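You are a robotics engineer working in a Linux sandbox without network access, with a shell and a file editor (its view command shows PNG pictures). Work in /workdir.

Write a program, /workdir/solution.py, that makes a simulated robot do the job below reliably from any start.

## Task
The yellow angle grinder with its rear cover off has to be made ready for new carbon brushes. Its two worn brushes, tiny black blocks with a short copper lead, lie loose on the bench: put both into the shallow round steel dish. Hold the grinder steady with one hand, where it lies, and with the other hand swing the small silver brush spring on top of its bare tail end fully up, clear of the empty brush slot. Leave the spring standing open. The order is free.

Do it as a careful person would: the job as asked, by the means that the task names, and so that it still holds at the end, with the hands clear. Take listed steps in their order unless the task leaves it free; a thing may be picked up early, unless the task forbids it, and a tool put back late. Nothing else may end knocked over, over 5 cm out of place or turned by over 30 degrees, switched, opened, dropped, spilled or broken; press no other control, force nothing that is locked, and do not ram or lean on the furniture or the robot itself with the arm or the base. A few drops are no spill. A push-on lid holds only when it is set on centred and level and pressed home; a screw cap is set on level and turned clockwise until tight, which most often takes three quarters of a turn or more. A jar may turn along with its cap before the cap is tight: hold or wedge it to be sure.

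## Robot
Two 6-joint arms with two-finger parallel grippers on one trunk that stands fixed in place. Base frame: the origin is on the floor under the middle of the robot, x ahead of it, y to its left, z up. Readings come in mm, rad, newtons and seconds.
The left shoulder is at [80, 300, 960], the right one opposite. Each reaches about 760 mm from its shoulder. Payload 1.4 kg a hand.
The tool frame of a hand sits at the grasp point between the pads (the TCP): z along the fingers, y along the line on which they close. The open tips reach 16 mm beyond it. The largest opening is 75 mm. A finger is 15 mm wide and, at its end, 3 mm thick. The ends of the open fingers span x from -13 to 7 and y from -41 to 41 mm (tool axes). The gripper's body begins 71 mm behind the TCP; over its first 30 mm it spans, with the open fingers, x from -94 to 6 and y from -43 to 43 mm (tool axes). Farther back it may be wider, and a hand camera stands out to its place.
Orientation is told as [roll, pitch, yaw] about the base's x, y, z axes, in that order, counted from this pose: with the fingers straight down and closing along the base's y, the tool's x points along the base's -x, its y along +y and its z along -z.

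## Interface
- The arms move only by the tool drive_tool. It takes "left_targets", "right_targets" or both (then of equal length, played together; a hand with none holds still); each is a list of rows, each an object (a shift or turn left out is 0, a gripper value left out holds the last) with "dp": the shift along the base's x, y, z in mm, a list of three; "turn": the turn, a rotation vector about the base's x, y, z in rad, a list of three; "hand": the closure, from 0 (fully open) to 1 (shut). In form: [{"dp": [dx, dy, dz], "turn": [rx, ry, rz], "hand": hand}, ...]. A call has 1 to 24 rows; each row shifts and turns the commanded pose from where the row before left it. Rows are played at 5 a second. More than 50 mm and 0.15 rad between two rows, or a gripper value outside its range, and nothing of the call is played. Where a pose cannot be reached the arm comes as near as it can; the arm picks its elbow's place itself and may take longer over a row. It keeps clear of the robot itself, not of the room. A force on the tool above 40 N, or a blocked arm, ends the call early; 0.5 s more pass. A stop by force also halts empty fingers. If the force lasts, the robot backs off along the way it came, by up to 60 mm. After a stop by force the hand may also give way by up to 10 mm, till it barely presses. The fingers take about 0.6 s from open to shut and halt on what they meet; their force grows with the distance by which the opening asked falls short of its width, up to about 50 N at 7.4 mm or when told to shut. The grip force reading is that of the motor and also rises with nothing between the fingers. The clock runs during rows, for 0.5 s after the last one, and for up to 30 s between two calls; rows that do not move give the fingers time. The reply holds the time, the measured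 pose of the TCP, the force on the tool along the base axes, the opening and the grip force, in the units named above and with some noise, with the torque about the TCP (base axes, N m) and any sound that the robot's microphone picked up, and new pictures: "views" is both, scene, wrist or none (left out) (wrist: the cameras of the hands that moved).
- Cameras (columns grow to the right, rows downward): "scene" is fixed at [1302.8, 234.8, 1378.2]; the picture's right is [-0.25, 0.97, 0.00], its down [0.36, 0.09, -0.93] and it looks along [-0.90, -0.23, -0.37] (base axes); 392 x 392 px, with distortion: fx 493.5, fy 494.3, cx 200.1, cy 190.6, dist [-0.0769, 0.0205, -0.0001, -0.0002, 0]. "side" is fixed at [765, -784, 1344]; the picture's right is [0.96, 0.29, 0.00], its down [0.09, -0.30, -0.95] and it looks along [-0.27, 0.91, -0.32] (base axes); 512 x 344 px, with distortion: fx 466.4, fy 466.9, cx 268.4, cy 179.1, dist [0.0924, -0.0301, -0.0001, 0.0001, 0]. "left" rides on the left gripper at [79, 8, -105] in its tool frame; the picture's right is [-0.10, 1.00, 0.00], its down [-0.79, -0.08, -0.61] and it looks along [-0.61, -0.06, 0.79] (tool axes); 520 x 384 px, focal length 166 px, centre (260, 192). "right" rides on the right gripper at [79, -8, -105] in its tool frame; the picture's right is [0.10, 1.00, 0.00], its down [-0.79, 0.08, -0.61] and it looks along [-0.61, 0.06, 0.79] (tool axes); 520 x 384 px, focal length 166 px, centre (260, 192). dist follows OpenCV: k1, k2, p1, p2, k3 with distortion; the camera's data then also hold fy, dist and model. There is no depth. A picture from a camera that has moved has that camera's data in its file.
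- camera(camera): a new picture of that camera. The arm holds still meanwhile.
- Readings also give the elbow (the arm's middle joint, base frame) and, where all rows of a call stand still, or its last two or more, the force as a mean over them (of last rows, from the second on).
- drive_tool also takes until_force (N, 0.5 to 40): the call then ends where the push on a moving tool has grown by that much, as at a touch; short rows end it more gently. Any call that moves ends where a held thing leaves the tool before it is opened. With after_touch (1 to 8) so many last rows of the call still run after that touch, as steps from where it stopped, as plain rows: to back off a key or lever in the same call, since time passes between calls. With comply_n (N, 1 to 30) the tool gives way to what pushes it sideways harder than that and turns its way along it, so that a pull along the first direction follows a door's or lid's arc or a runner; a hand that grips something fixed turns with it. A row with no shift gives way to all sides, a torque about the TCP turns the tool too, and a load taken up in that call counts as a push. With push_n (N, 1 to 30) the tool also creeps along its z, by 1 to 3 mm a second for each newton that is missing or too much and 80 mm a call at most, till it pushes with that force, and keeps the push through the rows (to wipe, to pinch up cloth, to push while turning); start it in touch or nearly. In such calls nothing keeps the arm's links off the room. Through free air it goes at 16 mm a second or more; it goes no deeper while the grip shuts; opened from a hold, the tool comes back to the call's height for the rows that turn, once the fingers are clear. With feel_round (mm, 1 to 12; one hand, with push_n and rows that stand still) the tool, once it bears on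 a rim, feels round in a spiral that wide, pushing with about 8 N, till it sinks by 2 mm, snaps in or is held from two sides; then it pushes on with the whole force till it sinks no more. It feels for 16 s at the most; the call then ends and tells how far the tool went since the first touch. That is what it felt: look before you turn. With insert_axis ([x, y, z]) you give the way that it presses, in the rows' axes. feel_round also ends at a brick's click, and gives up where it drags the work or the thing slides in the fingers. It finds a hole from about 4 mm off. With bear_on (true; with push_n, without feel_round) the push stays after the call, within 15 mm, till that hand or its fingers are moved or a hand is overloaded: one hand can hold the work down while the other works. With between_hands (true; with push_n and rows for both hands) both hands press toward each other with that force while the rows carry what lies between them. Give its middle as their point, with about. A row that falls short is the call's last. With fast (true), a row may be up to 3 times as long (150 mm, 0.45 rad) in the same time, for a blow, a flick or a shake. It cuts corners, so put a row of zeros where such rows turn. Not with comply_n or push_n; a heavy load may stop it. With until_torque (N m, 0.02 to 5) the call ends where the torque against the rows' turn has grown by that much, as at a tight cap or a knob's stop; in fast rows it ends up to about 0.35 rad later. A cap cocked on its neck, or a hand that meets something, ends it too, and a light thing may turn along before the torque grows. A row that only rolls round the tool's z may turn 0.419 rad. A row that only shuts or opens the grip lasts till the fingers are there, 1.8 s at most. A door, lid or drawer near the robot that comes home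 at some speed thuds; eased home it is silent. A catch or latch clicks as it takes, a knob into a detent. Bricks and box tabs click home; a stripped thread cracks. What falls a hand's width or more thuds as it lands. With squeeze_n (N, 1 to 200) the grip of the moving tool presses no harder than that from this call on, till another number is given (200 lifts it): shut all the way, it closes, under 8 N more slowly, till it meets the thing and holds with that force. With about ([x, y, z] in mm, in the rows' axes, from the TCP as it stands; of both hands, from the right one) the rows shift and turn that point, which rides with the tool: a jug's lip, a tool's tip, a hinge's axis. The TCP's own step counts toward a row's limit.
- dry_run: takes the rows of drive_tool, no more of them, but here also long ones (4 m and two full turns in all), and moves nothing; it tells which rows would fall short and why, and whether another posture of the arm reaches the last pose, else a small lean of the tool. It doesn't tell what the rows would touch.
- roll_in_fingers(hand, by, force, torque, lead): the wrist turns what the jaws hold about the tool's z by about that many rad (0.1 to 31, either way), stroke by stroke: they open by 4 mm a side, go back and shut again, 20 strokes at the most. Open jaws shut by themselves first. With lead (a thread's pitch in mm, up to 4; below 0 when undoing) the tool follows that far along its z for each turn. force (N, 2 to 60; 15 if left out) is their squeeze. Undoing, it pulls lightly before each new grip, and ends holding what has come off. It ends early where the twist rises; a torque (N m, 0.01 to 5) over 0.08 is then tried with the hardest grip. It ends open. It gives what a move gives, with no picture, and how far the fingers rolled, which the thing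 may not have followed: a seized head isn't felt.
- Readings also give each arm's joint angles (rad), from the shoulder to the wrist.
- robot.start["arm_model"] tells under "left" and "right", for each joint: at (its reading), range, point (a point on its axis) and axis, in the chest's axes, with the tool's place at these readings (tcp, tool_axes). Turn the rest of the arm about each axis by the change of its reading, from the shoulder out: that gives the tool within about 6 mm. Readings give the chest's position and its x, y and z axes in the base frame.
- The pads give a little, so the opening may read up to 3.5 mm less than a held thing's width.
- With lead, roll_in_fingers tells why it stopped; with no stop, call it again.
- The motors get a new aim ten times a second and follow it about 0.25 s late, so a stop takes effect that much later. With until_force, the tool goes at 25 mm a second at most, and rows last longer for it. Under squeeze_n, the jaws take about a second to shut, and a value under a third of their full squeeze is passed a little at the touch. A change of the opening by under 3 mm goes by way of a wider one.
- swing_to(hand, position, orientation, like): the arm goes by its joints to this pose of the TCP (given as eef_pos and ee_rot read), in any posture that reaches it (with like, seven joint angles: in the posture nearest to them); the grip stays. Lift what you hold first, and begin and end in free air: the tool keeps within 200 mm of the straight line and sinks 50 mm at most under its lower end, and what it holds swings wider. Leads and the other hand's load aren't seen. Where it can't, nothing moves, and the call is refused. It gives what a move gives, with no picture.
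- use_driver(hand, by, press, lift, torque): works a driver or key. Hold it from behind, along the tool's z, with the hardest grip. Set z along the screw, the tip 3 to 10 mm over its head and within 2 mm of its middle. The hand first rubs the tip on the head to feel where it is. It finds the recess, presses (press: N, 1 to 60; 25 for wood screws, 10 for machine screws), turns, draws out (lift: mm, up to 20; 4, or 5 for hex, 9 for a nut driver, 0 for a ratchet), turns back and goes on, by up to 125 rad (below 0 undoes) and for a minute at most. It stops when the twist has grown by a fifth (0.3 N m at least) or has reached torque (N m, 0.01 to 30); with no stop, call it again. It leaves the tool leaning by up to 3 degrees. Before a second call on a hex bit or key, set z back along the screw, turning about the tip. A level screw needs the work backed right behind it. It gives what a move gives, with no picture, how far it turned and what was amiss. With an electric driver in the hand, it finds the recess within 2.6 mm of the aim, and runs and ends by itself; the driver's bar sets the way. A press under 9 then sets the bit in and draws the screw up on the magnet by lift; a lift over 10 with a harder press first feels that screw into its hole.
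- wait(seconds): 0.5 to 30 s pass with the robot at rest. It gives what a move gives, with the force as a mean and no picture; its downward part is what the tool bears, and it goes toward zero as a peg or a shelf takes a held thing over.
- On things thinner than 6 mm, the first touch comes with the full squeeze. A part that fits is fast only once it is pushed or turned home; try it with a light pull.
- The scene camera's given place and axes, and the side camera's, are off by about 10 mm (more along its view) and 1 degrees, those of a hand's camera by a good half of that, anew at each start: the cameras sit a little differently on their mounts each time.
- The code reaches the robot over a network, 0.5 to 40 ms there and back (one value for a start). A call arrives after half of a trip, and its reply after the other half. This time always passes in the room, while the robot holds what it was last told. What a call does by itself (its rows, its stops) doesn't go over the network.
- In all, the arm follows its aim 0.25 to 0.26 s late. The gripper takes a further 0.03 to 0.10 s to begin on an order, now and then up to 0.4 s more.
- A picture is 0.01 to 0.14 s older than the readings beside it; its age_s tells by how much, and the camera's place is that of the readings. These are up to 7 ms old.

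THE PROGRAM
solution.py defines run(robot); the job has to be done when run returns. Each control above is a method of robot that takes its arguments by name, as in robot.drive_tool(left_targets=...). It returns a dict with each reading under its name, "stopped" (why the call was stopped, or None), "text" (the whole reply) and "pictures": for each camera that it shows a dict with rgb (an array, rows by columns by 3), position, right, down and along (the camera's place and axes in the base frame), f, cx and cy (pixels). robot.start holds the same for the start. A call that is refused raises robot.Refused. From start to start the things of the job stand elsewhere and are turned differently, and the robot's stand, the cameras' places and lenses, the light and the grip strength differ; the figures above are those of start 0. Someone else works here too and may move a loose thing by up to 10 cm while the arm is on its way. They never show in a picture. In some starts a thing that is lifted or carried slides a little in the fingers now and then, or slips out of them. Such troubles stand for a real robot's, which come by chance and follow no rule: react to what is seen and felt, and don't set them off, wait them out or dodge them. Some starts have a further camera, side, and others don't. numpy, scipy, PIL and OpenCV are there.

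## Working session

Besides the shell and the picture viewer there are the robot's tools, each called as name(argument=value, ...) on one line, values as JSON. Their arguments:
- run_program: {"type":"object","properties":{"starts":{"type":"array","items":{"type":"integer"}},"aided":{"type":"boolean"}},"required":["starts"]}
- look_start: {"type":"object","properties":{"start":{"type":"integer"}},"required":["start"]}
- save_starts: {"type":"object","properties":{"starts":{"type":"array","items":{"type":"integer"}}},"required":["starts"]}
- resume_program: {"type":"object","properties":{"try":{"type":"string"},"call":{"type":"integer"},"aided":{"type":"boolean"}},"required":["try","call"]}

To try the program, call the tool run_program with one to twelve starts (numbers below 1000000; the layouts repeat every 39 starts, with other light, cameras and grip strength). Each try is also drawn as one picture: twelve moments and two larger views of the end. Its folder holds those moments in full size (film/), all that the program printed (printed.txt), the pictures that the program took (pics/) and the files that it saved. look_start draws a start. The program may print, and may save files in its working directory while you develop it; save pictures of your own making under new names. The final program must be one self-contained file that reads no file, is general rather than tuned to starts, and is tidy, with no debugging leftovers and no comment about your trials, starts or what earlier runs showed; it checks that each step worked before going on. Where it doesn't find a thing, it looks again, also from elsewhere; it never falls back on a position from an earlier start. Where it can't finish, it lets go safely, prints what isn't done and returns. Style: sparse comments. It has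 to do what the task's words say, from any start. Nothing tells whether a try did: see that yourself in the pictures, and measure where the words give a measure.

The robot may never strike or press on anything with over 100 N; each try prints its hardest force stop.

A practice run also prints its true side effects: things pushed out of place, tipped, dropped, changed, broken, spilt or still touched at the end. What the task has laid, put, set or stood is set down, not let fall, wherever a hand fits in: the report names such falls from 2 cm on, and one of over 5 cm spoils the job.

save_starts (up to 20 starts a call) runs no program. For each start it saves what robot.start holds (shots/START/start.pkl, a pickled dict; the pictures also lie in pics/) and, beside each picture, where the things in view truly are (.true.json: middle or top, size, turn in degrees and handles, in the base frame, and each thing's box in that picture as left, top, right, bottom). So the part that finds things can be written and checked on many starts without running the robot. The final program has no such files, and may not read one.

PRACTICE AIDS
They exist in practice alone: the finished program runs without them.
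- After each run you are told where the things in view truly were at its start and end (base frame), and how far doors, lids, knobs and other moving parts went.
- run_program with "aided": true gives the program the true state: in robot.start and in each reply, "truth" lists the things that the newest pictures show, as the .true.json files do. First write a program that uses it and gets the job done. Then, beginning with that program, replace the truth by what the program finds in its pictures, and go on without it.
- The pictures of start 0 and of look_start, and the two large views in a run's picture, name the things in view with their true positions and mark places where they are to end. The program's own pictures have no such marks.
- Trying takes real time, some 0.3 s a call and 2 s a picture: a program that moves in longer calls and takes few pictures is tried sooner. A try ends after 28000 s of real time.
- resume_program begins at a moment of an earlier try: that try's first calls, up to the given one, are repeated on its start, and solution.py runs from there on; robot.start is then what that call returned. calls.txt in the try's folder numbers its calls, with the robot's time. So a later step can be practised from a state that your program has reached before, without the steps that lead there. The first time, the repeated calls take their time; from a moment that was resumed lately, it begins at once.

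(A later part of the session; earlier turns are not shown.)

```bash
cd /workdir; grep -h "^lead" runs/067_start441/dbg.txt runs/067_start363/dbg.txt| cut -c1-190 | grep -v True | tail -22; ls runs/067_start441 dev/*.pkl 2>/dev/null
```

```text
lead 1.00 [509. 435. 926.] False left 3 dish  0.03 [0.45 bulk 0.46 copper 0.06 block 1.00] close 0.00 [17.6  7.5  6.1] u [101.   0.  90.]
lead 0.20 [504. 407. 931.] False left 3 dish  0.11 [0.65 bulk 0.57 copper 0.08 block 1.00] close 0.00 [13.3 -9.9 -0.3] u [210.   0. -90.]
lead 0.18 [510. 421. 933.] False left 3 dish  0.00 [0.58 bulk 0.54 copper 0.94 block 1.00] close 0.00 [-0.8 -0.3 -1.7] u [187.   0. -90.]
lead 0.16 [649. 343. 928.] False left 3 dish  0.08 [0.23 bulk 0.07 copper 0.05 block 0.74] [0.27 bulk 0.04 copper 0.04 block 0.58] close 0.08 [ 17.9 -25.8   1.6] w [261.   0. -90.]
lead 0.15 [572. 406. 930.] False left 3 dish  0.08 [0.13 bulk 0.37 copper 0.25 block 0.97] close 0.00 [10.7 17.7  9.6] u [167. 225.   0.]
lead 0.15 [777. -19. 928.] False right 3 dish  0.17 [0.19 bulk 0.06 copper 0.08 block 0.80] [0.21 bulk 0.14 copper 0.22 block 0.80] close 0.21 [-2.3  5.4 -2.5] w [238.   0.  90.]
lead 0.15 [ 676. -171.  928.] False right 3 dish  0.06 [0.09 bulk 0.00 copper 0.05 block 0.31] close 0.02 [ 0.8  1.1 -1.9] w [191.   0. -90.]
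lead 0.15 [ 615. -366.  928.] False right 3 dish  0.04 [0.12 bulk 0.08 copper 0.04 block 1.00] close 0.03 [ -1.  -14.4  11.5] w [332.   0.   0.]
lead 0.19 [ 581. -289.  928.] False right 3 dish  0.05 [0.27 bulk 0.70 copper 0.10 block 0.98] close 0.00 [  3.1 -20.3  13.4] u [82.  0.  0.]
lead 0.51 [490. -61. 941.] False left 3 dish  0.19 [0.42 bulk 0.01 copper 0.11 block 0.61] [0.38 bulk 0.00 copper 0.17 block 0.20] close 0.03 [-0.5 -2.9 -1.6] w [220.   0.   0.]
lead 0.38 [516. 391. 938.] False left 3 dish  0.15 [0.48 bulk 0.41 copper 0.05 block 1.00] close 0.00 [ 0.4  1.2 -5.1] u [324.   0.  90.]
lead 0.34 [ 518. -112.  942.] False right 3 dish  0.27 [0.41 bulk 0.28 copper 0.34 block 0.98] close 0.05 [ 2.8 -1.9 -2.8] u [300. 285.   0.]
lead 0.27 [495. 369. 929.] False left 3 dish  0.16 [0.20 bulk 0.00 copper 0.16 block 0.65] [0.21 bulk 0.43 copper 0.21 block 1.00] close 0.00 [22.7 21.5  4.1] u [331.   0.  90.]
lead 0.22 [648.   9. 935.] False left 3 dish  0.18 [0.27 bulk 0.20 copper 0.02 block 0.82] close 0.00 [-0.4 -5.4 -0.6] u [280.   0.   0.]
lead 0.19 [678.  12. 935.] False left 2 dish  0.10 [0.16 bulk 0.02 copper 0.03 block 0.93] close 0.02 [-1.5 -1.7  1.5] w [123.   0.   0.]
lead 0.18 [318.  30. 929.] False left 3 dish [-6. -6.  0.] 0.41 [0.16 bulk 0.01 copper 0.03 block 0.70] close 0.02 [-4.4  3.1  8.5] w [120.   0.   0.]
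lead 0.20 [ 519. -118.  938.] False right 3 dish [  6. -18.  -2.] 0.32 [0.41 bulk 0.26 copper 0.35 block 1.00] [0.45 bulk 0.24 copper 0.44 block 1.00] close 0.21 [ 0.4  1.5 -2.1] u [291. 270
lead 0.19 [490. -66. 936.] False left 3 dish  0.21 [0.51 bulk 0.01 copper 0.21 block 1.00] close 0.51 [-0.2 -0.5 -1.4] u [271.   0.   0.]
lead 0.18 [608. -89. 939.] False right 3 dish  0.19 [0.30 bulk 0.01 copper 0.04 block 0.00] close 0.00 [-18.   22.6   2.8] u [13.  0.  0.]
lead 0.17 [ 544. -184.  932.] False right 3 dish  0.13 [0.29 bulk 0.60 copper 0.83 block 1.00] close 0.00 [ 0.5 -0.1  4.6] u [  9. 255.   0.]
lead 0.20 [508. 436. 929.] False left 3 dish  0.00 [0.26 bulk 0.19 copper 0.11 block 0.94] [0.31 bulk 0.21 copper 0.10 block 0.96] close 0.07 [-0.1 -0.1  0.8] w [126.   0.  90.]
lead 0.17 [502. 412. 930.] False left 3 dish  0.14 [0.58 bulk 0.60 copper 0.06 block 1.00] close 0.00 [ 15.3 -21.5  -1.1] u [319.   0.  90.]
dev/cal3.pkl
dev/feat.pkl
dev/free_055_start248.pkl
dev/free_067_start363.pkl
dev/free_067_start441.pkl
dev/moves.pkl
dev/nn.pkl
dev/off.pkl
dev/plan1.pkl
dev/plan2.pkl
dev/t131.pkl

runs/067_start441:
calls.txt
dbg.txt
film.png
log.pkl
map_room.pkl
printed.txt
solution.py
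```

```bash
cd /workdir; ls; ls src dev | head -120; wc -l src/*.py solution.py
```

```text
dev
pics
runs
shots
solution.py
src
start0
dev:
__pycache__
a.png
b.png
bm.py
build.py
cal3.pkl
cl
crop.py
cs.py
exp.py
feat.pkl
final_v7.py
fitk.py
free_055_start248.pkl
free_067_start363.pkl
free_067_start441.pkl
gf.py
hooks.py
kin.py
lib.py
m1.png
m2.png
mont.py
moves.pkl
nn.pkl
nn.py
o.py
o1.txt
o2.txt
off.pkl
off.py
pavg.npy
pinch.npy
plan1.pkl
plan1.py
plan2.pkl
plan2.py
pm.py
ps.py
pstat.py
scatter.json
sfm.py
sol.py
src_side
src_v1
src_v2
src_v3
src_v4
src_v5
src_v6
src_v7
src_v8
summ.py
t1.py
t10.py
t100.py
t101.py
t102.py
t103.py
t104.py
t105.py
t106.py
t107.py
t108.py
t109.py
t11.py
t110.py
t111.py
t112.py
t113.py
t114.py
t115.py
t116.py
t12.py
t120.py
t121.py
t122.py
t123.py
t124.py
t125.py
t126.py
t127.py
t128.py
t129.py
t13.py
t130.py
t131.pkl
t131.py
t132.py
t14.py
t140.py
t141.py
t142.py
t143.py
t144.py
t145.py
t146.py
t147.py
t148.py
t149.py
t15.py
t150.py
t151.py
t152.py
t153.py
t154.py
t155.py
t16.py
t17.py
t18.py
t19.py
t2.py
t20.py
t21.py
t22.py
t23.py
t24.py
t25.py
t26.py
   519 src/a_core.py
   100 src/b_room.py
   253 src/c_find.py
   201 src/d_rig.py
    51 src/e_map.py
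   357 src/f_brush.py
   179 src/g_spring.py
    21 src/h_run.py
  1778 solution.py
  3459 total
```

```bash
cd /workdir; cat src/a_core.py src/b_room.py
```

```text
"""Put the worn brushes into the dish, then hold the grinder and open its brush spring.

All lengths are in mm and all angles in rad.  The arms' readings are off by
several degrees, so each arm is calibrated against its own camera as it goes.
"""
import functools

import cv2
import numpy as np
from scipy import ndimage, signal, sparse
from scipy.optimize import least_squares, minimize
from scipy.sparse.csgraph import connected_components
from scipy.spatial import cKDTree
from scipy.spatial.transform import Rotation

UP = np.array([0.0, 0.0, 1.0])
FINGERS_DOWN = np.diag([-1.0, 1.0, -1.0])
MAX_OPENING, PUSH_OPENING, FINGER_SPHERES, UNKNOWNS = 75.0, 26.0, 46, 21
# Along a finger: z, half its thickness, and the x of its slanted edge.
FINGER_SECTIONS = [(13, 2, -7), (7, 2.5, -10), (0, 3.2, -13), (-8, 4, -20), (-17, 5, -30), (-27, 6.3, -42),
                   (-38, 7.7, -55), (-50, 9.2, -70), (-62, 11, -86)]
FINGERTIP_OUTLINE = np.array([[-5.5, 0, 14.3], [5.5, 0.3, 15.3], [5.5, 2.5, 15.3], [7.5, 6, -4.7]])

PINCH_POINT, PINCH_OPENINGS, TIP_END, TIP_HALF_WIDTH = np.array([0.5, 0, 12.0]), (12.0, 22.0), 15.5, 5.5
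DRAG_OPENINGS, DRAG_STROKE, DRAG_SINK = (30.0, 65.0), 54.0, 16.0
# The lean at which the back of the lower finger lies level.
FINGER_LEVEL = 1.45
# The cost of a plan that cannot be carried out.
BARRED = 100.0

WORKSPACE = (260, -560), (900, 520)
# First looks of the right hand, mirrored for the left: bearing, reach and height; swing, lean and roll.
LOOKS = [(0.3, 350, 1120, -0.7, 1.3, -1.0), (0.1, 470, 1100, 0.6, 0.6, -1.2), (0.1, 510, 1110, 0.3, 0.6, -1.5),
         (0.0, 660, 1120, 0.5, 1.3, -1.1), (0.5, 540, 1110, -0.2, 0.8, -1.5), (0.45, 500, 1100, 0.0, 0.7, 0.0),
         (0.4, 510, 1120, -0.6, 0.7, 1.3), (0.7, 510, 1120, -0.3, 1.2, 1.5), (0.0, 380, 1110, 0.6, 0.7, 1.5)]
DISH_RADIUS, DISH_HEIGHT, DISH_FLOOR = 74.0, 41.0, 14.0
TRAVEL_GAP, RELEASE_HEIGHT, RELEASE_OPENING = 32.0, DISH_FLOOR + 16, 13.0
# Weights of the log colours, and the limits of their sum.
MATERIALS = {"brass": ([0.9, 0.7, -0.9], (-0.3, 1)), "gold": ([0, 1, -1], (-0.1, 0.6)),
             "carbon": ([-1.2, -0.4, 0.6], (-0.1, 0.8)), "copper": ([1, -1.25, 0.25], (0, 1))}
# The brushes, from the middle of the terminal: the block's middle, its half size, and the course of the lead.
BRUSH_FORMS = [([-7.6, 0, -10.7], [4, 2.5, 2], [[-6.5, 0, -8.7], [-6.3, 0, -2.3], [-4.8, 0, -0.3], [-2.5, 0, 0]]),
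               ([-8.8, 0, -8.1], [5.3, 2.5, 4], [[-3.5, 0, -7.1], [-1.8, 0, -6.7], [-0.2, 0, -5.1], [0.2, 0, -2.5]])]
TERMINAL_HALF_SIZE, TERMINAL_WIDTH = np.array([1.9, 2.4, 1.9]), 5.4

# The grinder's frame: the origin is the top of the spring's post, y runs toward the gear head.
GRINDER_TILT, POST_HEIGHT = np.radians(8.6), 53.0
GRINDER_AXIS = np.array([-5.0, 0.0, -25.5])
BODY_SECTIONS = np.array([[-60, 17, 28], [-40, 18, 30], [-20, 20, 32], [15, 33, 33], [32, 33, 33],
                          [50, 33, 33], [68, 33, 33], [82, 33, 33], [114, 35, 42]], float)
BODY_END, HEAD_GRIP = 123.0, (-5, 182, -15)
SPRING_SHUT, SPRING_SWING, SPRING_LENGTH, SPRING_LEVEL = np.radians(-118.5), np.radians(80), 10.1, -0.5
SPRING_OPEN, PUSH_END, FINGERTIP_THICKNESS = np.radians(74), 7.3, 2.8
# Patches on top of the tail: x from and to, y from and to, z, and how much red they show.
HOLDER_PATCHES = [(-9, 0, -5.8, -5.7, -2.8, 1), (-9, 0, -15.8, -15.7, -2.8, 1), (-9, -8.9, -14.4, -6, -2.8, 1),
                  (-0.5, -0.4, -14.4, -6, -2.8, 1), (-7.15, -2, -13.8, -7, -2.8, 0), (-8.4, -1, -17.8, -17.7, -2.8, 0),
                  (-11, -10.9, -14.4, -6, -2.8, 0), (1.5, 1.6, -14.4, -6, -2.8, 0), (-0.3, 0, 0, 0.1, 0, 1)]
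TAIL_PATCHES = HOLDER_PATCHES + [(-18.5, -16, -26, 1, -4.3, 1), (6, 8.5, -22, 1, -4.3, 1), (-20, 10, -27.5, -26, -7, 1),
                                 (-13, 3, -22, -19, -6.8, 0), (-8, -4, -3, 0, -6, 0)]


class Failure(Exception):
    """A step could not be carried out."""


# ---------------------------------------------------------------- geometry

def turn(vector):
    return Rotation.from_rotvec(vector).as_matrix()


def turn_vector(matrix):
    return Rotation.from_matrix(matrix).as_rotvec()


def unit(v):
    return v / np.linalg.norm(v, axis=-1, keepdims=True)


def wrap(angle):
    return (angle + np.pi) % (2 * np.pi) - np.pi


def heading(angle):
    return np.stack([np.cos(angle), np.sin(angle), np.zeros_like(angle)], -1)


def skew(v):
    s = np.zeros(v.shape[:-1] + (3, 3))
    s[..., 0, 1], s[..., 0, 2], s[..., 1, 2] = -v[..., 2], v[..., 1], -v[..., 0]
    return s - np.swapaxes(s, -1, -2)


def grid(*axes):
    return np.stack(np.meshgrid(*axes, indexing="ij"), -1).reshape(-1, len(axes))


def box(middle, half_size, step):
    """Points that fill a box."""
    return middle + grid(*(np.linspace(-h, h, max(2, 1 + round(2 * h / step))) for h in half_size))


def polyline(corners):
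    return np.vstack([np.linspace(a, b, 4, endpoint=False) for a, b in zip(corners, corners[1:])])


def attitude(azimuth, lean, roll=0.0):
    """Tool axes with the fingers leaning out of the vertical toward the azimuth."""
    angles = np.stack(np.broadcast_arrays(azimuth, -np.asarray(lean), -np.asarray(roll)), -1)
    return Rotation.from_euler("ZYZ", angles).as_matrix() @ FINGERS_DOWN


# -------------------------------------------------------------------- arms

class Arm:
    """Kinematics of one arm, and what has been learnt about its errors."""

    BACKLASH = np.radians([0.13, 0, 0, 0, 0, 0])

    def __init__(self, start, name):
        self.name = name
        model = start["arm_model"][name]
        chest, axes = np.array(start["chest position"]), np.array(start["chest axes"])
        self.joints = [i for i, a in enumerate(model["axis"]) if np.any(a)]
        self.zero = np.array(model["at"])[self.joints]
        self.limits = np.array(model["range"])[self.joints]
        self.points = np.array(model["point"])[self.joints] @ axes + chest
        self.axes = unit(np.array(model["axis"])[self.joints] @ axes)
        self.tcp = np.array(model["tcp"]) @ axes + chest
        self.tool = turn(turn_vector((np.array(model["tool_axes"]) @ axes).T))
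        p, a = self.points, self.axes
        wrist = p[5] + a[5] * ((p[4] - p[5]) @ a[5])
        self.wrist_in_tool = (wrist - self.tcp) @ self.tool
        self.lengths = [np.linalg.norm(v) for v in (p[2] - p[1], p[3] - p[2], wrist - p[3])]
        self.shape_zero = self._shape(self.tcp, self.tool)[0]
        self.signs = np.sign([wrap(self._shape(*self.forward(self.zero + 0.05 * e)[:2])[0]
                                   - self.shape_zero) @ e for e in np.eye(6)])

        self.q, self.play = self.zero, np.zeros(6)
        self.read(start)
        self.play = np.zeros(6)
        picture = start["pictures"][name]
        position, rotation = self.forward(self.q)[:2]
        camera = turn(turn_vector(np.array([picture[k] for k in ("right", "down", "along")]).T))
        self.focal, self.centre = picture["f"], np.array([picture["cx"], picture["cy"]]) - 0.5
        self.picture_shape = picture["rgb"].shape[:2]
        self.lens_nominal = (picture["position"] - position) @ rotation, rotation.T @ camera
        # Joint offsets, sag under gravity, shift and turn of the camera on its mount, shift of the hand.
        self.calibration = np.zeros(UNKNOWNS)
        self.aim = self.home = self.q.copy()
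        self.way, self.gripping = np.zeros(6), False

    def read(self, reply):
        self.position = np.array(reply[self.name + "_eef_pos"])
        self.rotation = Rotation.from_euler("xyz", reply[self.name + "_ee_rot"]).as_matrix() @ FINGERS_DOWN
        self.opening = reply[self.name + "_gripper_width"]
        self.force = np.array(reply[self.name + "_force"])
        q = np.array(reply[self.name + "_joint angles"])[self.joints]
        position, rotation, points, axes = self.forward(q)
        jacobian = np.vstack([np.cross(axes, position - points).T / 0.1, axes.T / 1e-3, np.eye(6) / 1e-3])
        error = np.r_[(self.position - position) / 0.1, turn_vector(self.rotation @ rotation.T) / 1e-3, np.zeros(6)]
        q = q + np.linalg.lstsq(jacobian, error, rcond=None)[0]
        self.q, self.play = q, np.clip(self.play - (q - self.q), -self.BACKLASH, self.BACKLASH)

    def forward(self, q):
        """Tool position and axes, and each joint's point and axis."""
        rotation, shift, points, axes = np.eye(3), np.zeros(3), [], []
        for point, axis, step in zip(self.points, self.axes, turn(self.axes * (q - self.zero)[:, None])):
            points.append(rotation @ point + shift)
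            axes.append(rotation @ axis)
            shift = shift + rotation @ (point - step @ point)
            rotation = rotation @ step
        return rotation @ self.tcp + shift, rotation @ self.tool, np.array(points), np.array(axes)

    def _shape(self, position, rotation):
        """The six geometric angles of the arm for tool poses, and the cosine of the elbow's bend."""
        upper, fore, hand = self.lengths
        wrist = position + rotation @ self.wrist_in_tool - self.points[0]
        azimuth = np.arctan2(wrist[..., 1], wrist[..., 0])
        out, side = heading(azimuth), heading(azimuth + np.pi / 2)
        x, z = rotation[..., 0], rotation[..., 2]
        lean = np.arctan2((z * out).sum(-1), -z[..., 2])
        shoulder = self.points[1] - self.points[0]
        r = np.hypot(wrist[..., 0], wrist[..., 1]) - np.hypot(*shoulder[:2]) - hand * np.sin(lean)
        h = wrist[..., 2] - shoulder[2] + hand * np.cos(lean)
        stretch = (r * r + h * h - upper ** 2 - fore ** 2) / (2 * upper * fore)
        bend = np.arccos(np.clip(stretch, -1, 1))
        rise = np.arctan2(r, h) - np.arctan2(fore * np.sin(bend), upper + fore * np.cos(bend))
        across = unit(np.cross(side, z))
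        roll = np.arctan2((x * np.cross(z, across)).sum(-1), (x * across).sum(-1))
        swing = np.arcsin(np.clip((z * side).sum(-1), -1, 1))
        return np.stack([azimuth, rise, bend, np.pi - lean - rise - bend, swing, roll], -1), stretch

    def inverse(self, position, rotation):
        """Motor angles that truly bring the tool to these poses (roughly, if many), and their margin to the limits."""
        shift = self.calibration[18:]
        shape, stretch = self._shape(position - shift, rotation)
        q = self.zero + self.signs * wrap(shape - self.shape_zero) - self.calibration[:6] - self.play
        if q.ndim == 1:
            wanted = self.zero + self.signs * wrap(self._shape(position, rotation)[0] - self.shape_zero)
            for _ in range(6):
                q = q + np.clip(0.85 * (wanted - self.true_angles(q)), -0.04, 0.04)
        # The larger the shift, the sooner a straightening arm becomes erratic.
        straightest = np.minimum(0.975, 1 - np.abs(heading(shape[..., 0]) @ shift) / 160)
        margin = np.minimum(q - self.limits[:, 0], self.limits[:, 1] - q).min(-1)
        return q, np.minimum(margin, (straightest - stretch) * 2)

    def errors(self, q):
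        """What each unknown of the calibration adds to these motor angles."""
        position, rotation, points, axes = self.forward(q)
        load = np.cross(position + rotation @ [-45.0, 0.0, -110.0] - points, -UP)
        sag = (load * axes).sum(1) / [400, 400, 400, 130, 55, 55]
        jacobian = np.hstack([np.cross(axes, position - points), 300 * axes])
        shift = jacobian @ np.linalg.solve(jacobian.T @ jacobian + 64 * np.eye(6), np.eye(6, 3))
        return np.hstack([np.eye(6), np.diag(sag), np.zeros((6, 6)), shift])

    def true_angles(self, q):
        return q + self.errors(q) @ self.calibration + self.play

    def pose(self, q=None):
        return self.forward(self.true_angles(self.q if q is None else q))[:2]

    def locate(self, point):
        position, rotation = self.pose()
        return position + rotation @ point

    def lens(self):
        """The camera's place and axes in the tool frame."""
        place, axes = self.lens_nominal
        return place + self.calibration[12:15], axes @ turn(self.calibration[15:18])

    def free_mask(self, opening):
        """The part of the camera's picture that the hand itself does not hide."""
        mask, (place, axes) = np.full(self.picture_shape, 255, np.uint8), self.lens()
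        finger = np.array([[8, -2, 18], [-8, -2, 18], [8, 5, 18], [12, 24, -62], [14, 22, -76], [-92, -4, -66]])
        parts = [grid([-95, 12], [-50, 50], [-88, -62]), grid([-80, -8], [-35, 35], [-150, -85])]
        for part in parts + [(finger + [0, opening / 2, 0]) * [1, side, 1] for side in (-1, 1)]:
            local = (part - place) @ axes
            pixels = local[:, :2] / np.maximum(local[:, 2:], 10) * self.focal + self.centre
            cv2.fillConvexPoly(mask, cv2.convexHull(pixels.round().astype(np.int32)), 0)
        return mask

    def raised(self, q, angle):
        """The same posture, lifted at the shoulder."""
        return q - angle * self.signs[1] * np.eye(6)[1]

    def reach(self, point):
        return np.hypot(*(point - self.points[0])[:2])

    def azimuth(self, point):
        d = np.asarray(point) - self.points[0]
        return np.arctan2(d[..., 1], d[..., 0])


# ------------------------------------------------- pictures and calibration

class View:
    """A picture of a hand camera and the place it was taken from."""

    def __init__(self, arm, picture):
        self.arm, self.rgb, self.f, self.centre = arm, picture["rgb"], arm.focal, arm.centre
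        self.q, self.opening, self.errors = arm.q + arm.play, arm.opening, arm.errors(arm.q)
        self.play = np.zeros(6)
        self.place()
        self.free = arm.free_mask(arm.opening)
        self.light = np.log(self.rgb.astype(np.float32).mean(2) + 10)

    def yellow(self):
        red, green, blue = cv2.split(self.rgb.astype(np.float32))
        return np.clip((np.minimum(red, 1.4 * green) - blue) / (red + 25) * 4 - 1.2, 0, 1)

    def contrast(self):
        """For each material, how much more like it each pixel is than its surroundings."""
        ratio = np.log((self.rgb + np.float32(10)) / (cv2.medianBlur(self.rgb, 41) + np.float32(10)))
        # Red plastic would pass for copper and brass.
        redness = (self.rgb[..., 0] + 10.0) / (self.rgb[..., 1] + 10.0)
        red = redness > 1.35 * np.median(redness)
        plastic = ndimage.binary_dilation(ndimage.binary_erosion(red, iterations=3), iterations=12, mask=red)
        ratio[ndimage.binary_dilation(plastic, iterations=2)] = 0
        return {name: (ratio @ np.float32(weights)).clip(*limits) for name, (weights, limits) in MATERIALS.items()}

    def foreign(self):
        """How surely each pixel shows something other than the bench around it."""
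        small = cv2.resize(self.rgb, None, fx=0.25, fy=0.25, interpolation=cv2.INTER_AREA)
        bench = cv2.resize(cv2.medianBlur(small, 25), self.rgb.shape[1::-1])
        ratio = np.log((cv2.GaussianBlur(self.rgb.astype(np.float32), (0, 0), 0.6) + 4) / (bench + 4.0))
< truncated lines 290-369 >
....
        for k, arm in enumerate(arms):
            position, _, points, axes = arm.forward(arm.q)
            by_calibration = np.cross(axes, position - points).T @ arm.errors(arm.q)
            self._observe(np.kron(np.eye(len(arms))[k], by_calibration), np.zeros(3), 4)
        self._observe(np.hstack([np.eye(1, UNKNOWNS) * arm.axes[0, 2] for arm in arms]), np.zeros(1), 1e-4)

    def add(self, view):
        grey = cv2.cvtColor(view.rgb, cv2.COLOR_RGB2GRAY)
        grey = (255 * (grey / 255.0) ** 0.7).astype(np.uint8)
        keys, words = self.sift.detectAndCompute(grey, cv2.erode(view.free, np.ones((21, 21), np.uint8)))
        view.pixels = np.array([k.pt for k in keys]).reshape(-1, 2)
        view.words = np.sqrt(words / words.sum(1, keepdims=True)) if keys else np.zeros((0, 128))
        gaps = [np.linalg.norm(v.position - view.position) + 150 * np.linalg.norm(v.rotation - view.rotation)
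                for v in self.views]
        for i in np.argsort(gaps)[:8]:
            self.links.append(self._match(self.views[i], view) + [self.first[i], self.first[-1]])
        self.views.append(view)
        self.first.append(self.first[-1] + len(view.pixels))

    def sight_fingers(self, arm):
        """Pin the camera on its mount by where the open fingertips show in its pictures."""
        views = [v for v in self.views if v.arm is arm and v.opening > MAX_OPENING - 2]
        bright = np.percentile([v.rgb.mean(2) for v in views], 80, axis=0)
        image = ndimage.gaussian_filter(np.log(np.minimum(bright, np.percentile(bright, 60)) + 10), 0.7)
        view, k = views[0], UNKNOWNS * self.arms.index(arm) + 12
        shifts = grid(np.arange(-7, 7, 0.1), np.arange(-7, 7, 0.1))
        for side in (-1, 1):
            outline = (FINGERTIP_OUTLINE + [0, MAX_OPENING / 2, 0]) * [1, side, 1]
            corners = view.project(view.tool_position + outline @ view.tool_rotation.T)
            contrast = np.zeros(len(shifts))
            for a, b in zip(corners, corners[1:]):
                normal = unit((b - a)[::-1] * [1, -1])
                normal *= np.sign(normal @ (a + b - 2 * corners.mean(0)))
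                for point in np.linspace(a, b, 9)[1:-1]:
                    outside, inside = (ndimage.map_coordinates(image, (point + n + shifts).T[::-1], order=1)
                                       for n in (normal, -normal))
                    contrast += (outside - inside) / 21
            if contrast.max() < 0.12:
                continue
            place, axes = arm.lens()
            local = (outline[1] - place) @ axes
            by_local = np.c_[np.eye(2), -local[:2] / local[2]] * view.f / local[2]
            jacobian = np.zeros((2, len(self.mean)))
            jacobian[:, k:k + 6] = by_local @ np.hstack([-axes.T, skew(local)])
            self._observe(jacobian, shifts[contrast.argmax()], 0.4)

    def level(self, slope):
        """Use the knowledge that the bench, which shows with this slope, is level."""
        jacobian = np.zeros((2, len(self.mean)))
        for view in self.views:
            k = UNKNOWNS * self.arms.index(view.arm)
            jacobian[:, k:k + UNKNOWNS] += view.place()[1][3:5] / len(self.views)
        self._observe(jacobian, np.array([-slope[1], slope[0]]), 0.001)

    def _observe(self, jacobian, error, spread):
        error = error + jacobian @ (np.concatenate([arm.calibration for arm in self.arms]) - self.mean)
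        self.information = self.information + jacobian.T @ jacobian / spread ** 2
        self.mean = self.mean + np.linalg.solve(self.information, jacobian.T @ error / spread ** 2)

    @staticmethod
    def _match(a, b):
        none = np.zeros((0, 2), int)
        if min(len(a.words), len(b.words)) < 15:
            return none
        likeness = a.words @ b.words.T
        second, best = np.partition(likeness, -2, axis=1)[:, -2:].T
        j = likeness.argmax(1)
        i = np.nonzero((likeness.argmax(0)[j] == np.arange(len(j))) & (1 - best < 0.62 * (1 - second)) & (best > 0.9))[0]
        j = j[i]
        ra, rb, base = a.rays(a.pixels[i]), b.rays(b.pixels[j]), b.position - a.position
        plausible = np.linalg.norm(ra - rb, axis=1) < 0.15 + np.linalg.norm(base) / 50
        if np.linalg.norm(base) > 30:
            plausible &= (np.abs((unit(np.cross(base, ra)) * rb).sum(1)) < 0.15) & ((ra - rb) @ unit(base) > -0.15)
        i, j = i[plausible], j[plausible]
        if len(i) < 15:
            return none
        _, good = cv2.findEssentialMat((a.pixels[i] - a.centre) / a.f, (b.pixels[j] - b.centre) / b.f,
                                       np.eye(3), cv2.RANSAC, 0.999, 1 / a.f)
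        return none if good is None or good.sum() < 14 else np.c_[i, j][good.ravel() > 0]

    def _tracks(self):
        """For each sighting of a feature: its view, its track and its pixel."""
        links, total = np.vstack(self.links), self.first[-1]
        label = connected_components(sparse.coo_matrix((np.ones(len(links)), links.T), (total, total)), False)[1]
        view = np.repeat(np.arange(len(self.views)), np.diff(self.first))
        keep = np.unique(label * len(self.views) + view, return_index=True)[1]
        keep = keep[np.bincount(label[keep])[label[keep]] >= 2]
        track = np.unique(label[keep], return_inverse=True)[1]
        return view[keep], track, np.vstack([(v.pixels - v.centre) / v.f for v in self.views])[keep]

    def solve(self, rounds=4, doubt=1.5):
        """Refine everything; doubt is the pixel error still believed in the first round."""
        views, n = self.views, len(self.views)
        if not sum(map(len, self.links)):
            return
        index, track, seen = self._tracks()
        count, focal = track.max() + 1, views[0].f
        anchor = np.unique(track, return_index=True)[1]
        origin = np.array([v.position for v in views])[index[anchor]]
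        basis = np.array([v.rotation for v in views])[index[anchor]]
        # Each feature is a direction from its first camera and an inverse depth.
        state = np.c_[seen[anchor], np.full(count, 1e-3)]

        def blocks(jacobian, columns, width):
            return sparse.bsr_matrix((jacobian, columns, np.arange(len(columns) + 1)),
                                     shape=(2 * len(columns), width * jacobian.shape[2])).tocsr()

        for step in range(-3, rounds):
            chain = np.zeros((6 * n, 6 * n + len(self.mean)))
            for i, v in enumerate(views):
                k, rows = 6 * n + UNKNOWNS * self.arms.index(v.arm), slice(6 * i, 6 * i + 6)
                chain[rows, rows], chain[rows, k:k + UNKNOWNS] = v.place()
            axes = np.array([v.rotation.T for v in views])[index]
            base = origin[track] - np.array([v.position for v in views])[index]
            by_state = np.concatenate([basis[track][:, :, :2], base[:, :, None]], 2)
            ray = np.einsum("nij,nj->ni", by_state, state[track]) + basis[track][:, :, 2]
            local = np.einsum("nij,nj->ni", axes, ray)
            depth = np.maximum(local[:, 2:], 0.05)
            error = (seen - local[:, :2] / depth) * focal
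            size = np.linalg.norm(error, axis=1)
            scale = max(0.6, doubt * 0.7 ** step) * (30 if step == -3 else 1)
            weight = ((local[:, 2] > 0.05) / np.sqrt(1 + (size / scale) ** 2) / 0.4)[:, None]
            by_ray = (axes[:, :2] - local[:, :2, None] / depth[:, None] * axes[:, 2:]) * (weight * focal / depth)[:, None]
            by_point, residual = by_ray @ by_state, (error * weight).ravel()
            normal = np.tile(np.diag([1.0, 1.0, 1e4]), (count, 1, 1))
            np.add.at(normal, track, by_point.transpose(0, 2, 1) @ by_point)
            inverse = sparse.bsr_matrix((np.linalg.inv(normal), np.arange(count), np.arange(count + 1))).tocsr()
            points = blocks(by_point, track, count)
            pull = points.T @ residual
            if step >= 0:
                cameras = blocks(np.concatenate([-by_ray * state[track, 2, None, None], by_ray @ skew(ray)], 2), index, n)
                mixed = cameras.T @ points
                reduced = (cameras.T @ cameras - mixed @ inverse @ mixed.T).toarray()
                prior = np.diag(np.r_[np.tile(self.PLAY, n) ** -2.0, np.zeros(len(self.mean))])
                prior[6 * n:, 6 * n:] = self.information
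                away = np.concatenate([v.play for v in views] + [arm.calibration for arm in self.arms])
                away[6 * n:] -= self.mean
                covariance = np.linalg.inv(chain.T @ reduced @ chain + prior)
                change = covariance @ (chain.T @ (cameras.T @ residual - mixed @ (inverse @ pull)) - prior @ away)
                pull = pull - mixed.T @ (chain @ change)
                for v, d in zip(views, change[:6 * n].reshape(-1, 6)):
                    v.play += d
                for arm, d in zip(self.arms, change[6 * n:].reshape(-1, UNKNOWNS)):
                    arm.calibration += d
            state += (inverse @ pull).reshape(-1, 3)
            state[:, 2] = state[:, 2].clip(-1e-4, 0.04)

        for v in views:
            v.place()
            v.support = int(((index == views.index(v)) & (size < 1)).sum())  #dbg
# ---------------------------------------------------------------- the bench

def sweep_planes(views, area, heights):
    """For each cell the height at which the pictures agree best, and how well they agree there."""
    scores = []
    for height in heights:
        total, squares, count, count_squares = np.zeros((4,) + area.shape, np.float32)
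        for view in views:
            image, seen = view.on_plane(view.light, area, height)
            steepness = np.clip(1.5 - area.distance(view.position) / max(view.position[2] - height, 1) / 2, 0, 1)
            weight = cv2.erode(seen.astype(np.uint8), np.ones((7, 7))) * steepness.astype(np.float32)
            detail = area.blur(image, 1.6) - area.blur(image, 6)
            detail *= weight / np.sqrt(area.blur(detail ** 2, 6) + 1e-5)
            total += detail
            squares += detail ** 2
            count += weight
            count_squares += weight ** 2
        scores.append(area.blur(total ** 2 - squares, 5) / (area.blur(count ** 2 - count_squares, 5) + 1.5))
    scores = np.array(scores)
    best = scores.argmax(0).clip(1, len(heights) - 2)
    below, peak, above = (np.take_along_axis(scores, best[None] + k, 0)[0] for k in (-1, 0, 1))
    between = (above - below) / np.maximum(4 * peak - 2 * above - 2 * below, 1e-6)
    agreement = np.where(scores.max(0) > peak, 0, peak - scores.min(0).clip(0))
    return heights[best] + between.clip(-1, 1) * (heights[1] - heights[0]), agreement


def fit_bench(views, area, heights):
    """The height of the bench in the middle of the area, and its slope."""
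    relief, score = sweep_planes(views, area, heights)
    sure = score > 0.25
    if sure.mean() < 0.03:
        raise Failure("the bench is not to be seen")
    relief, design = relief[sure], np.c_[np.ones(sure.sum()), area.xy[sure] - area.xy.mean((0, 1))]
    votes = [(np.abs(relief - height) < 5).sum() for height in heights]
    plane = np.array([heights[np.argmax(votes)], 0, 0])
    for scale in (6, 5, 4, 3, 2, 2, 1.5, 1.5, 1, 1, 1):
        weight = 1 / (1 + ((design @ plane - relief) / scale) ** 2)
        plane = np.linalg.lstsq(design * weight[:, None], relief * weight, rcond=None)[0]
    return plane[0], plane[1:]


def hand_spheres(arm, opening):
    """Spheres that cover the hand (tool frame: x, y, z, radius), those of the fingers first."""
    finger = np.array([[x, radius, z, radius] for z, radius, edge in FINGER_SECTIONS
                       for x in np.linspace(edge + radius, 7 - radius, 2 + (z < -10))])
    fingers = ((finger + [0, opening / 2, 0, 0])[:, None] * [[1, 1, 1, 1], [1, -1, 1, 1]]).reshape(-1, 4)
    camera = arm.lens()[0]
    rest = [[-44, 0, -125, 40], [*arm.wrist_in_tool, 42], [*(camera + [3, 0, -4]), 17],
            [*(camera - [25, 0, 10]), 11], [*(camera - [50, 0, 15]), 11]]
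    return np.vstack([fingers, grid([-74, -44, -14], [-24, 0, 24], [-90], [22]), rest])


class Room:
    """What stands on the bench, and how far the hands are from it."""

    STEP, LEVELS = 4.0, 44

    def __init__(self, views, bench, dish, grinder):
        self.bench, self.dish, self.grinder = bench, dish, grinder
        self.area = Area(*WORKSPACE, self.STEP)
        fine = Area(*WORKSPACE, self.STEP / 2)
        relief, score = sweep_planes(views, fine, bench + np.arange(-8, 104, 4.0))
        self.bare = fine.blur((score > 0.25) & (np.abs(relief - bench) < 5), 20)[::2, ::2]
        relief = np.where(score > 0.25, relief - bench, 0)
        patches = ndimage.label((relief > 5) & (ndimage.morphological_gradient(relief, 3) < 5))[0]
        solid = ndimage.binary_dilation((patches > 0) & (np.bincount(patches.ravel())[patches] > 35))
        relief = ndimage.maximum_filter(np.where(solid, relief, 0), 2)[::2, ::2][:self.area.shape[0], :self.area.shape[1]]
        yellow = blend(views, lambda v: v.yellow, self.area, bench + 45) > 0.65
        relief = np.maximum(relief, 70 * ndimage.binary_opening(yellow, iterations=3))
        tops = np.dstack([self.area.xy, bench + relief])
        modelled = (self.area.distance(dish) < DISH_RADIUS + 14) | (self.from_grinder(tops) < 22)
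        self.relief = np.where(modelled, 0, relief)
        free = self.relief[..., None] < 4 + self.STEP * np.arange(self.LEVELS)
        self.distance = ndimage.distance_transform_edt(free, self.STEP).astype(np.float32)

    def from_grinder(self, points):
        local = (points - self.grinder[:3]) @ grinder_axes(self.grinder[3]) - GRINDER_AXIS
        x, y, z = np.moveaxis(local, -1, 0)
        distances = [np.maximum(np.hypot(x, z) - radius, np.maximum(a - y, y - b))
                     for a, b, radius in ((-80, 0, 25), (0, 100, 33), (100, 205, 41))]
        return np.min(distances + [np.maximum(np.hypot(x, y - 175) - 64, z + 18)], 0)

    def from_dish(self, points):
        radius, height = np.linalg.norm(points[..., :2] - self.dish[:2], axis=-1), points[..., 2] - self.bench
        wall = np.interp(height, [DISH_FLOOR, DISH_HEIGHT], [DISH_RADIUS - 13, DISH_RADIUS])
        return np.hypot(np.abs(radius - wall), np.maximum(height - DISH_HEIGHT, 0)) - 2

    def from_clutter(self, points):
        cells = (points - [*self.area.corner, self.bench + 4]) / self.STEP
        return ndimage.map_coordinates(self.distance, np.moveaxis(cells, -1, 0), order=1, mode="nearest")

    def on_bench(self, point):
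        return ndimage.map_coordinates(self.bare, np.c_[(point[:2] - self.area.corner) / self.STEP], order=0)[0] > 0.15

    def gaps(self, points, allowance=0):
        return np.min([self.from_grinder(points), self.from_dish(points), self.from_clutter(points) + allowance], 0)

    def in_sight(self, target, eyes):
        """Whether nothing stands between the target and each of the eyes."""
        return self.gaps(target + unit(eyes - target)[:, None] * np.c_[np.arange(24, 110, 6)]).min(1) > 3
```

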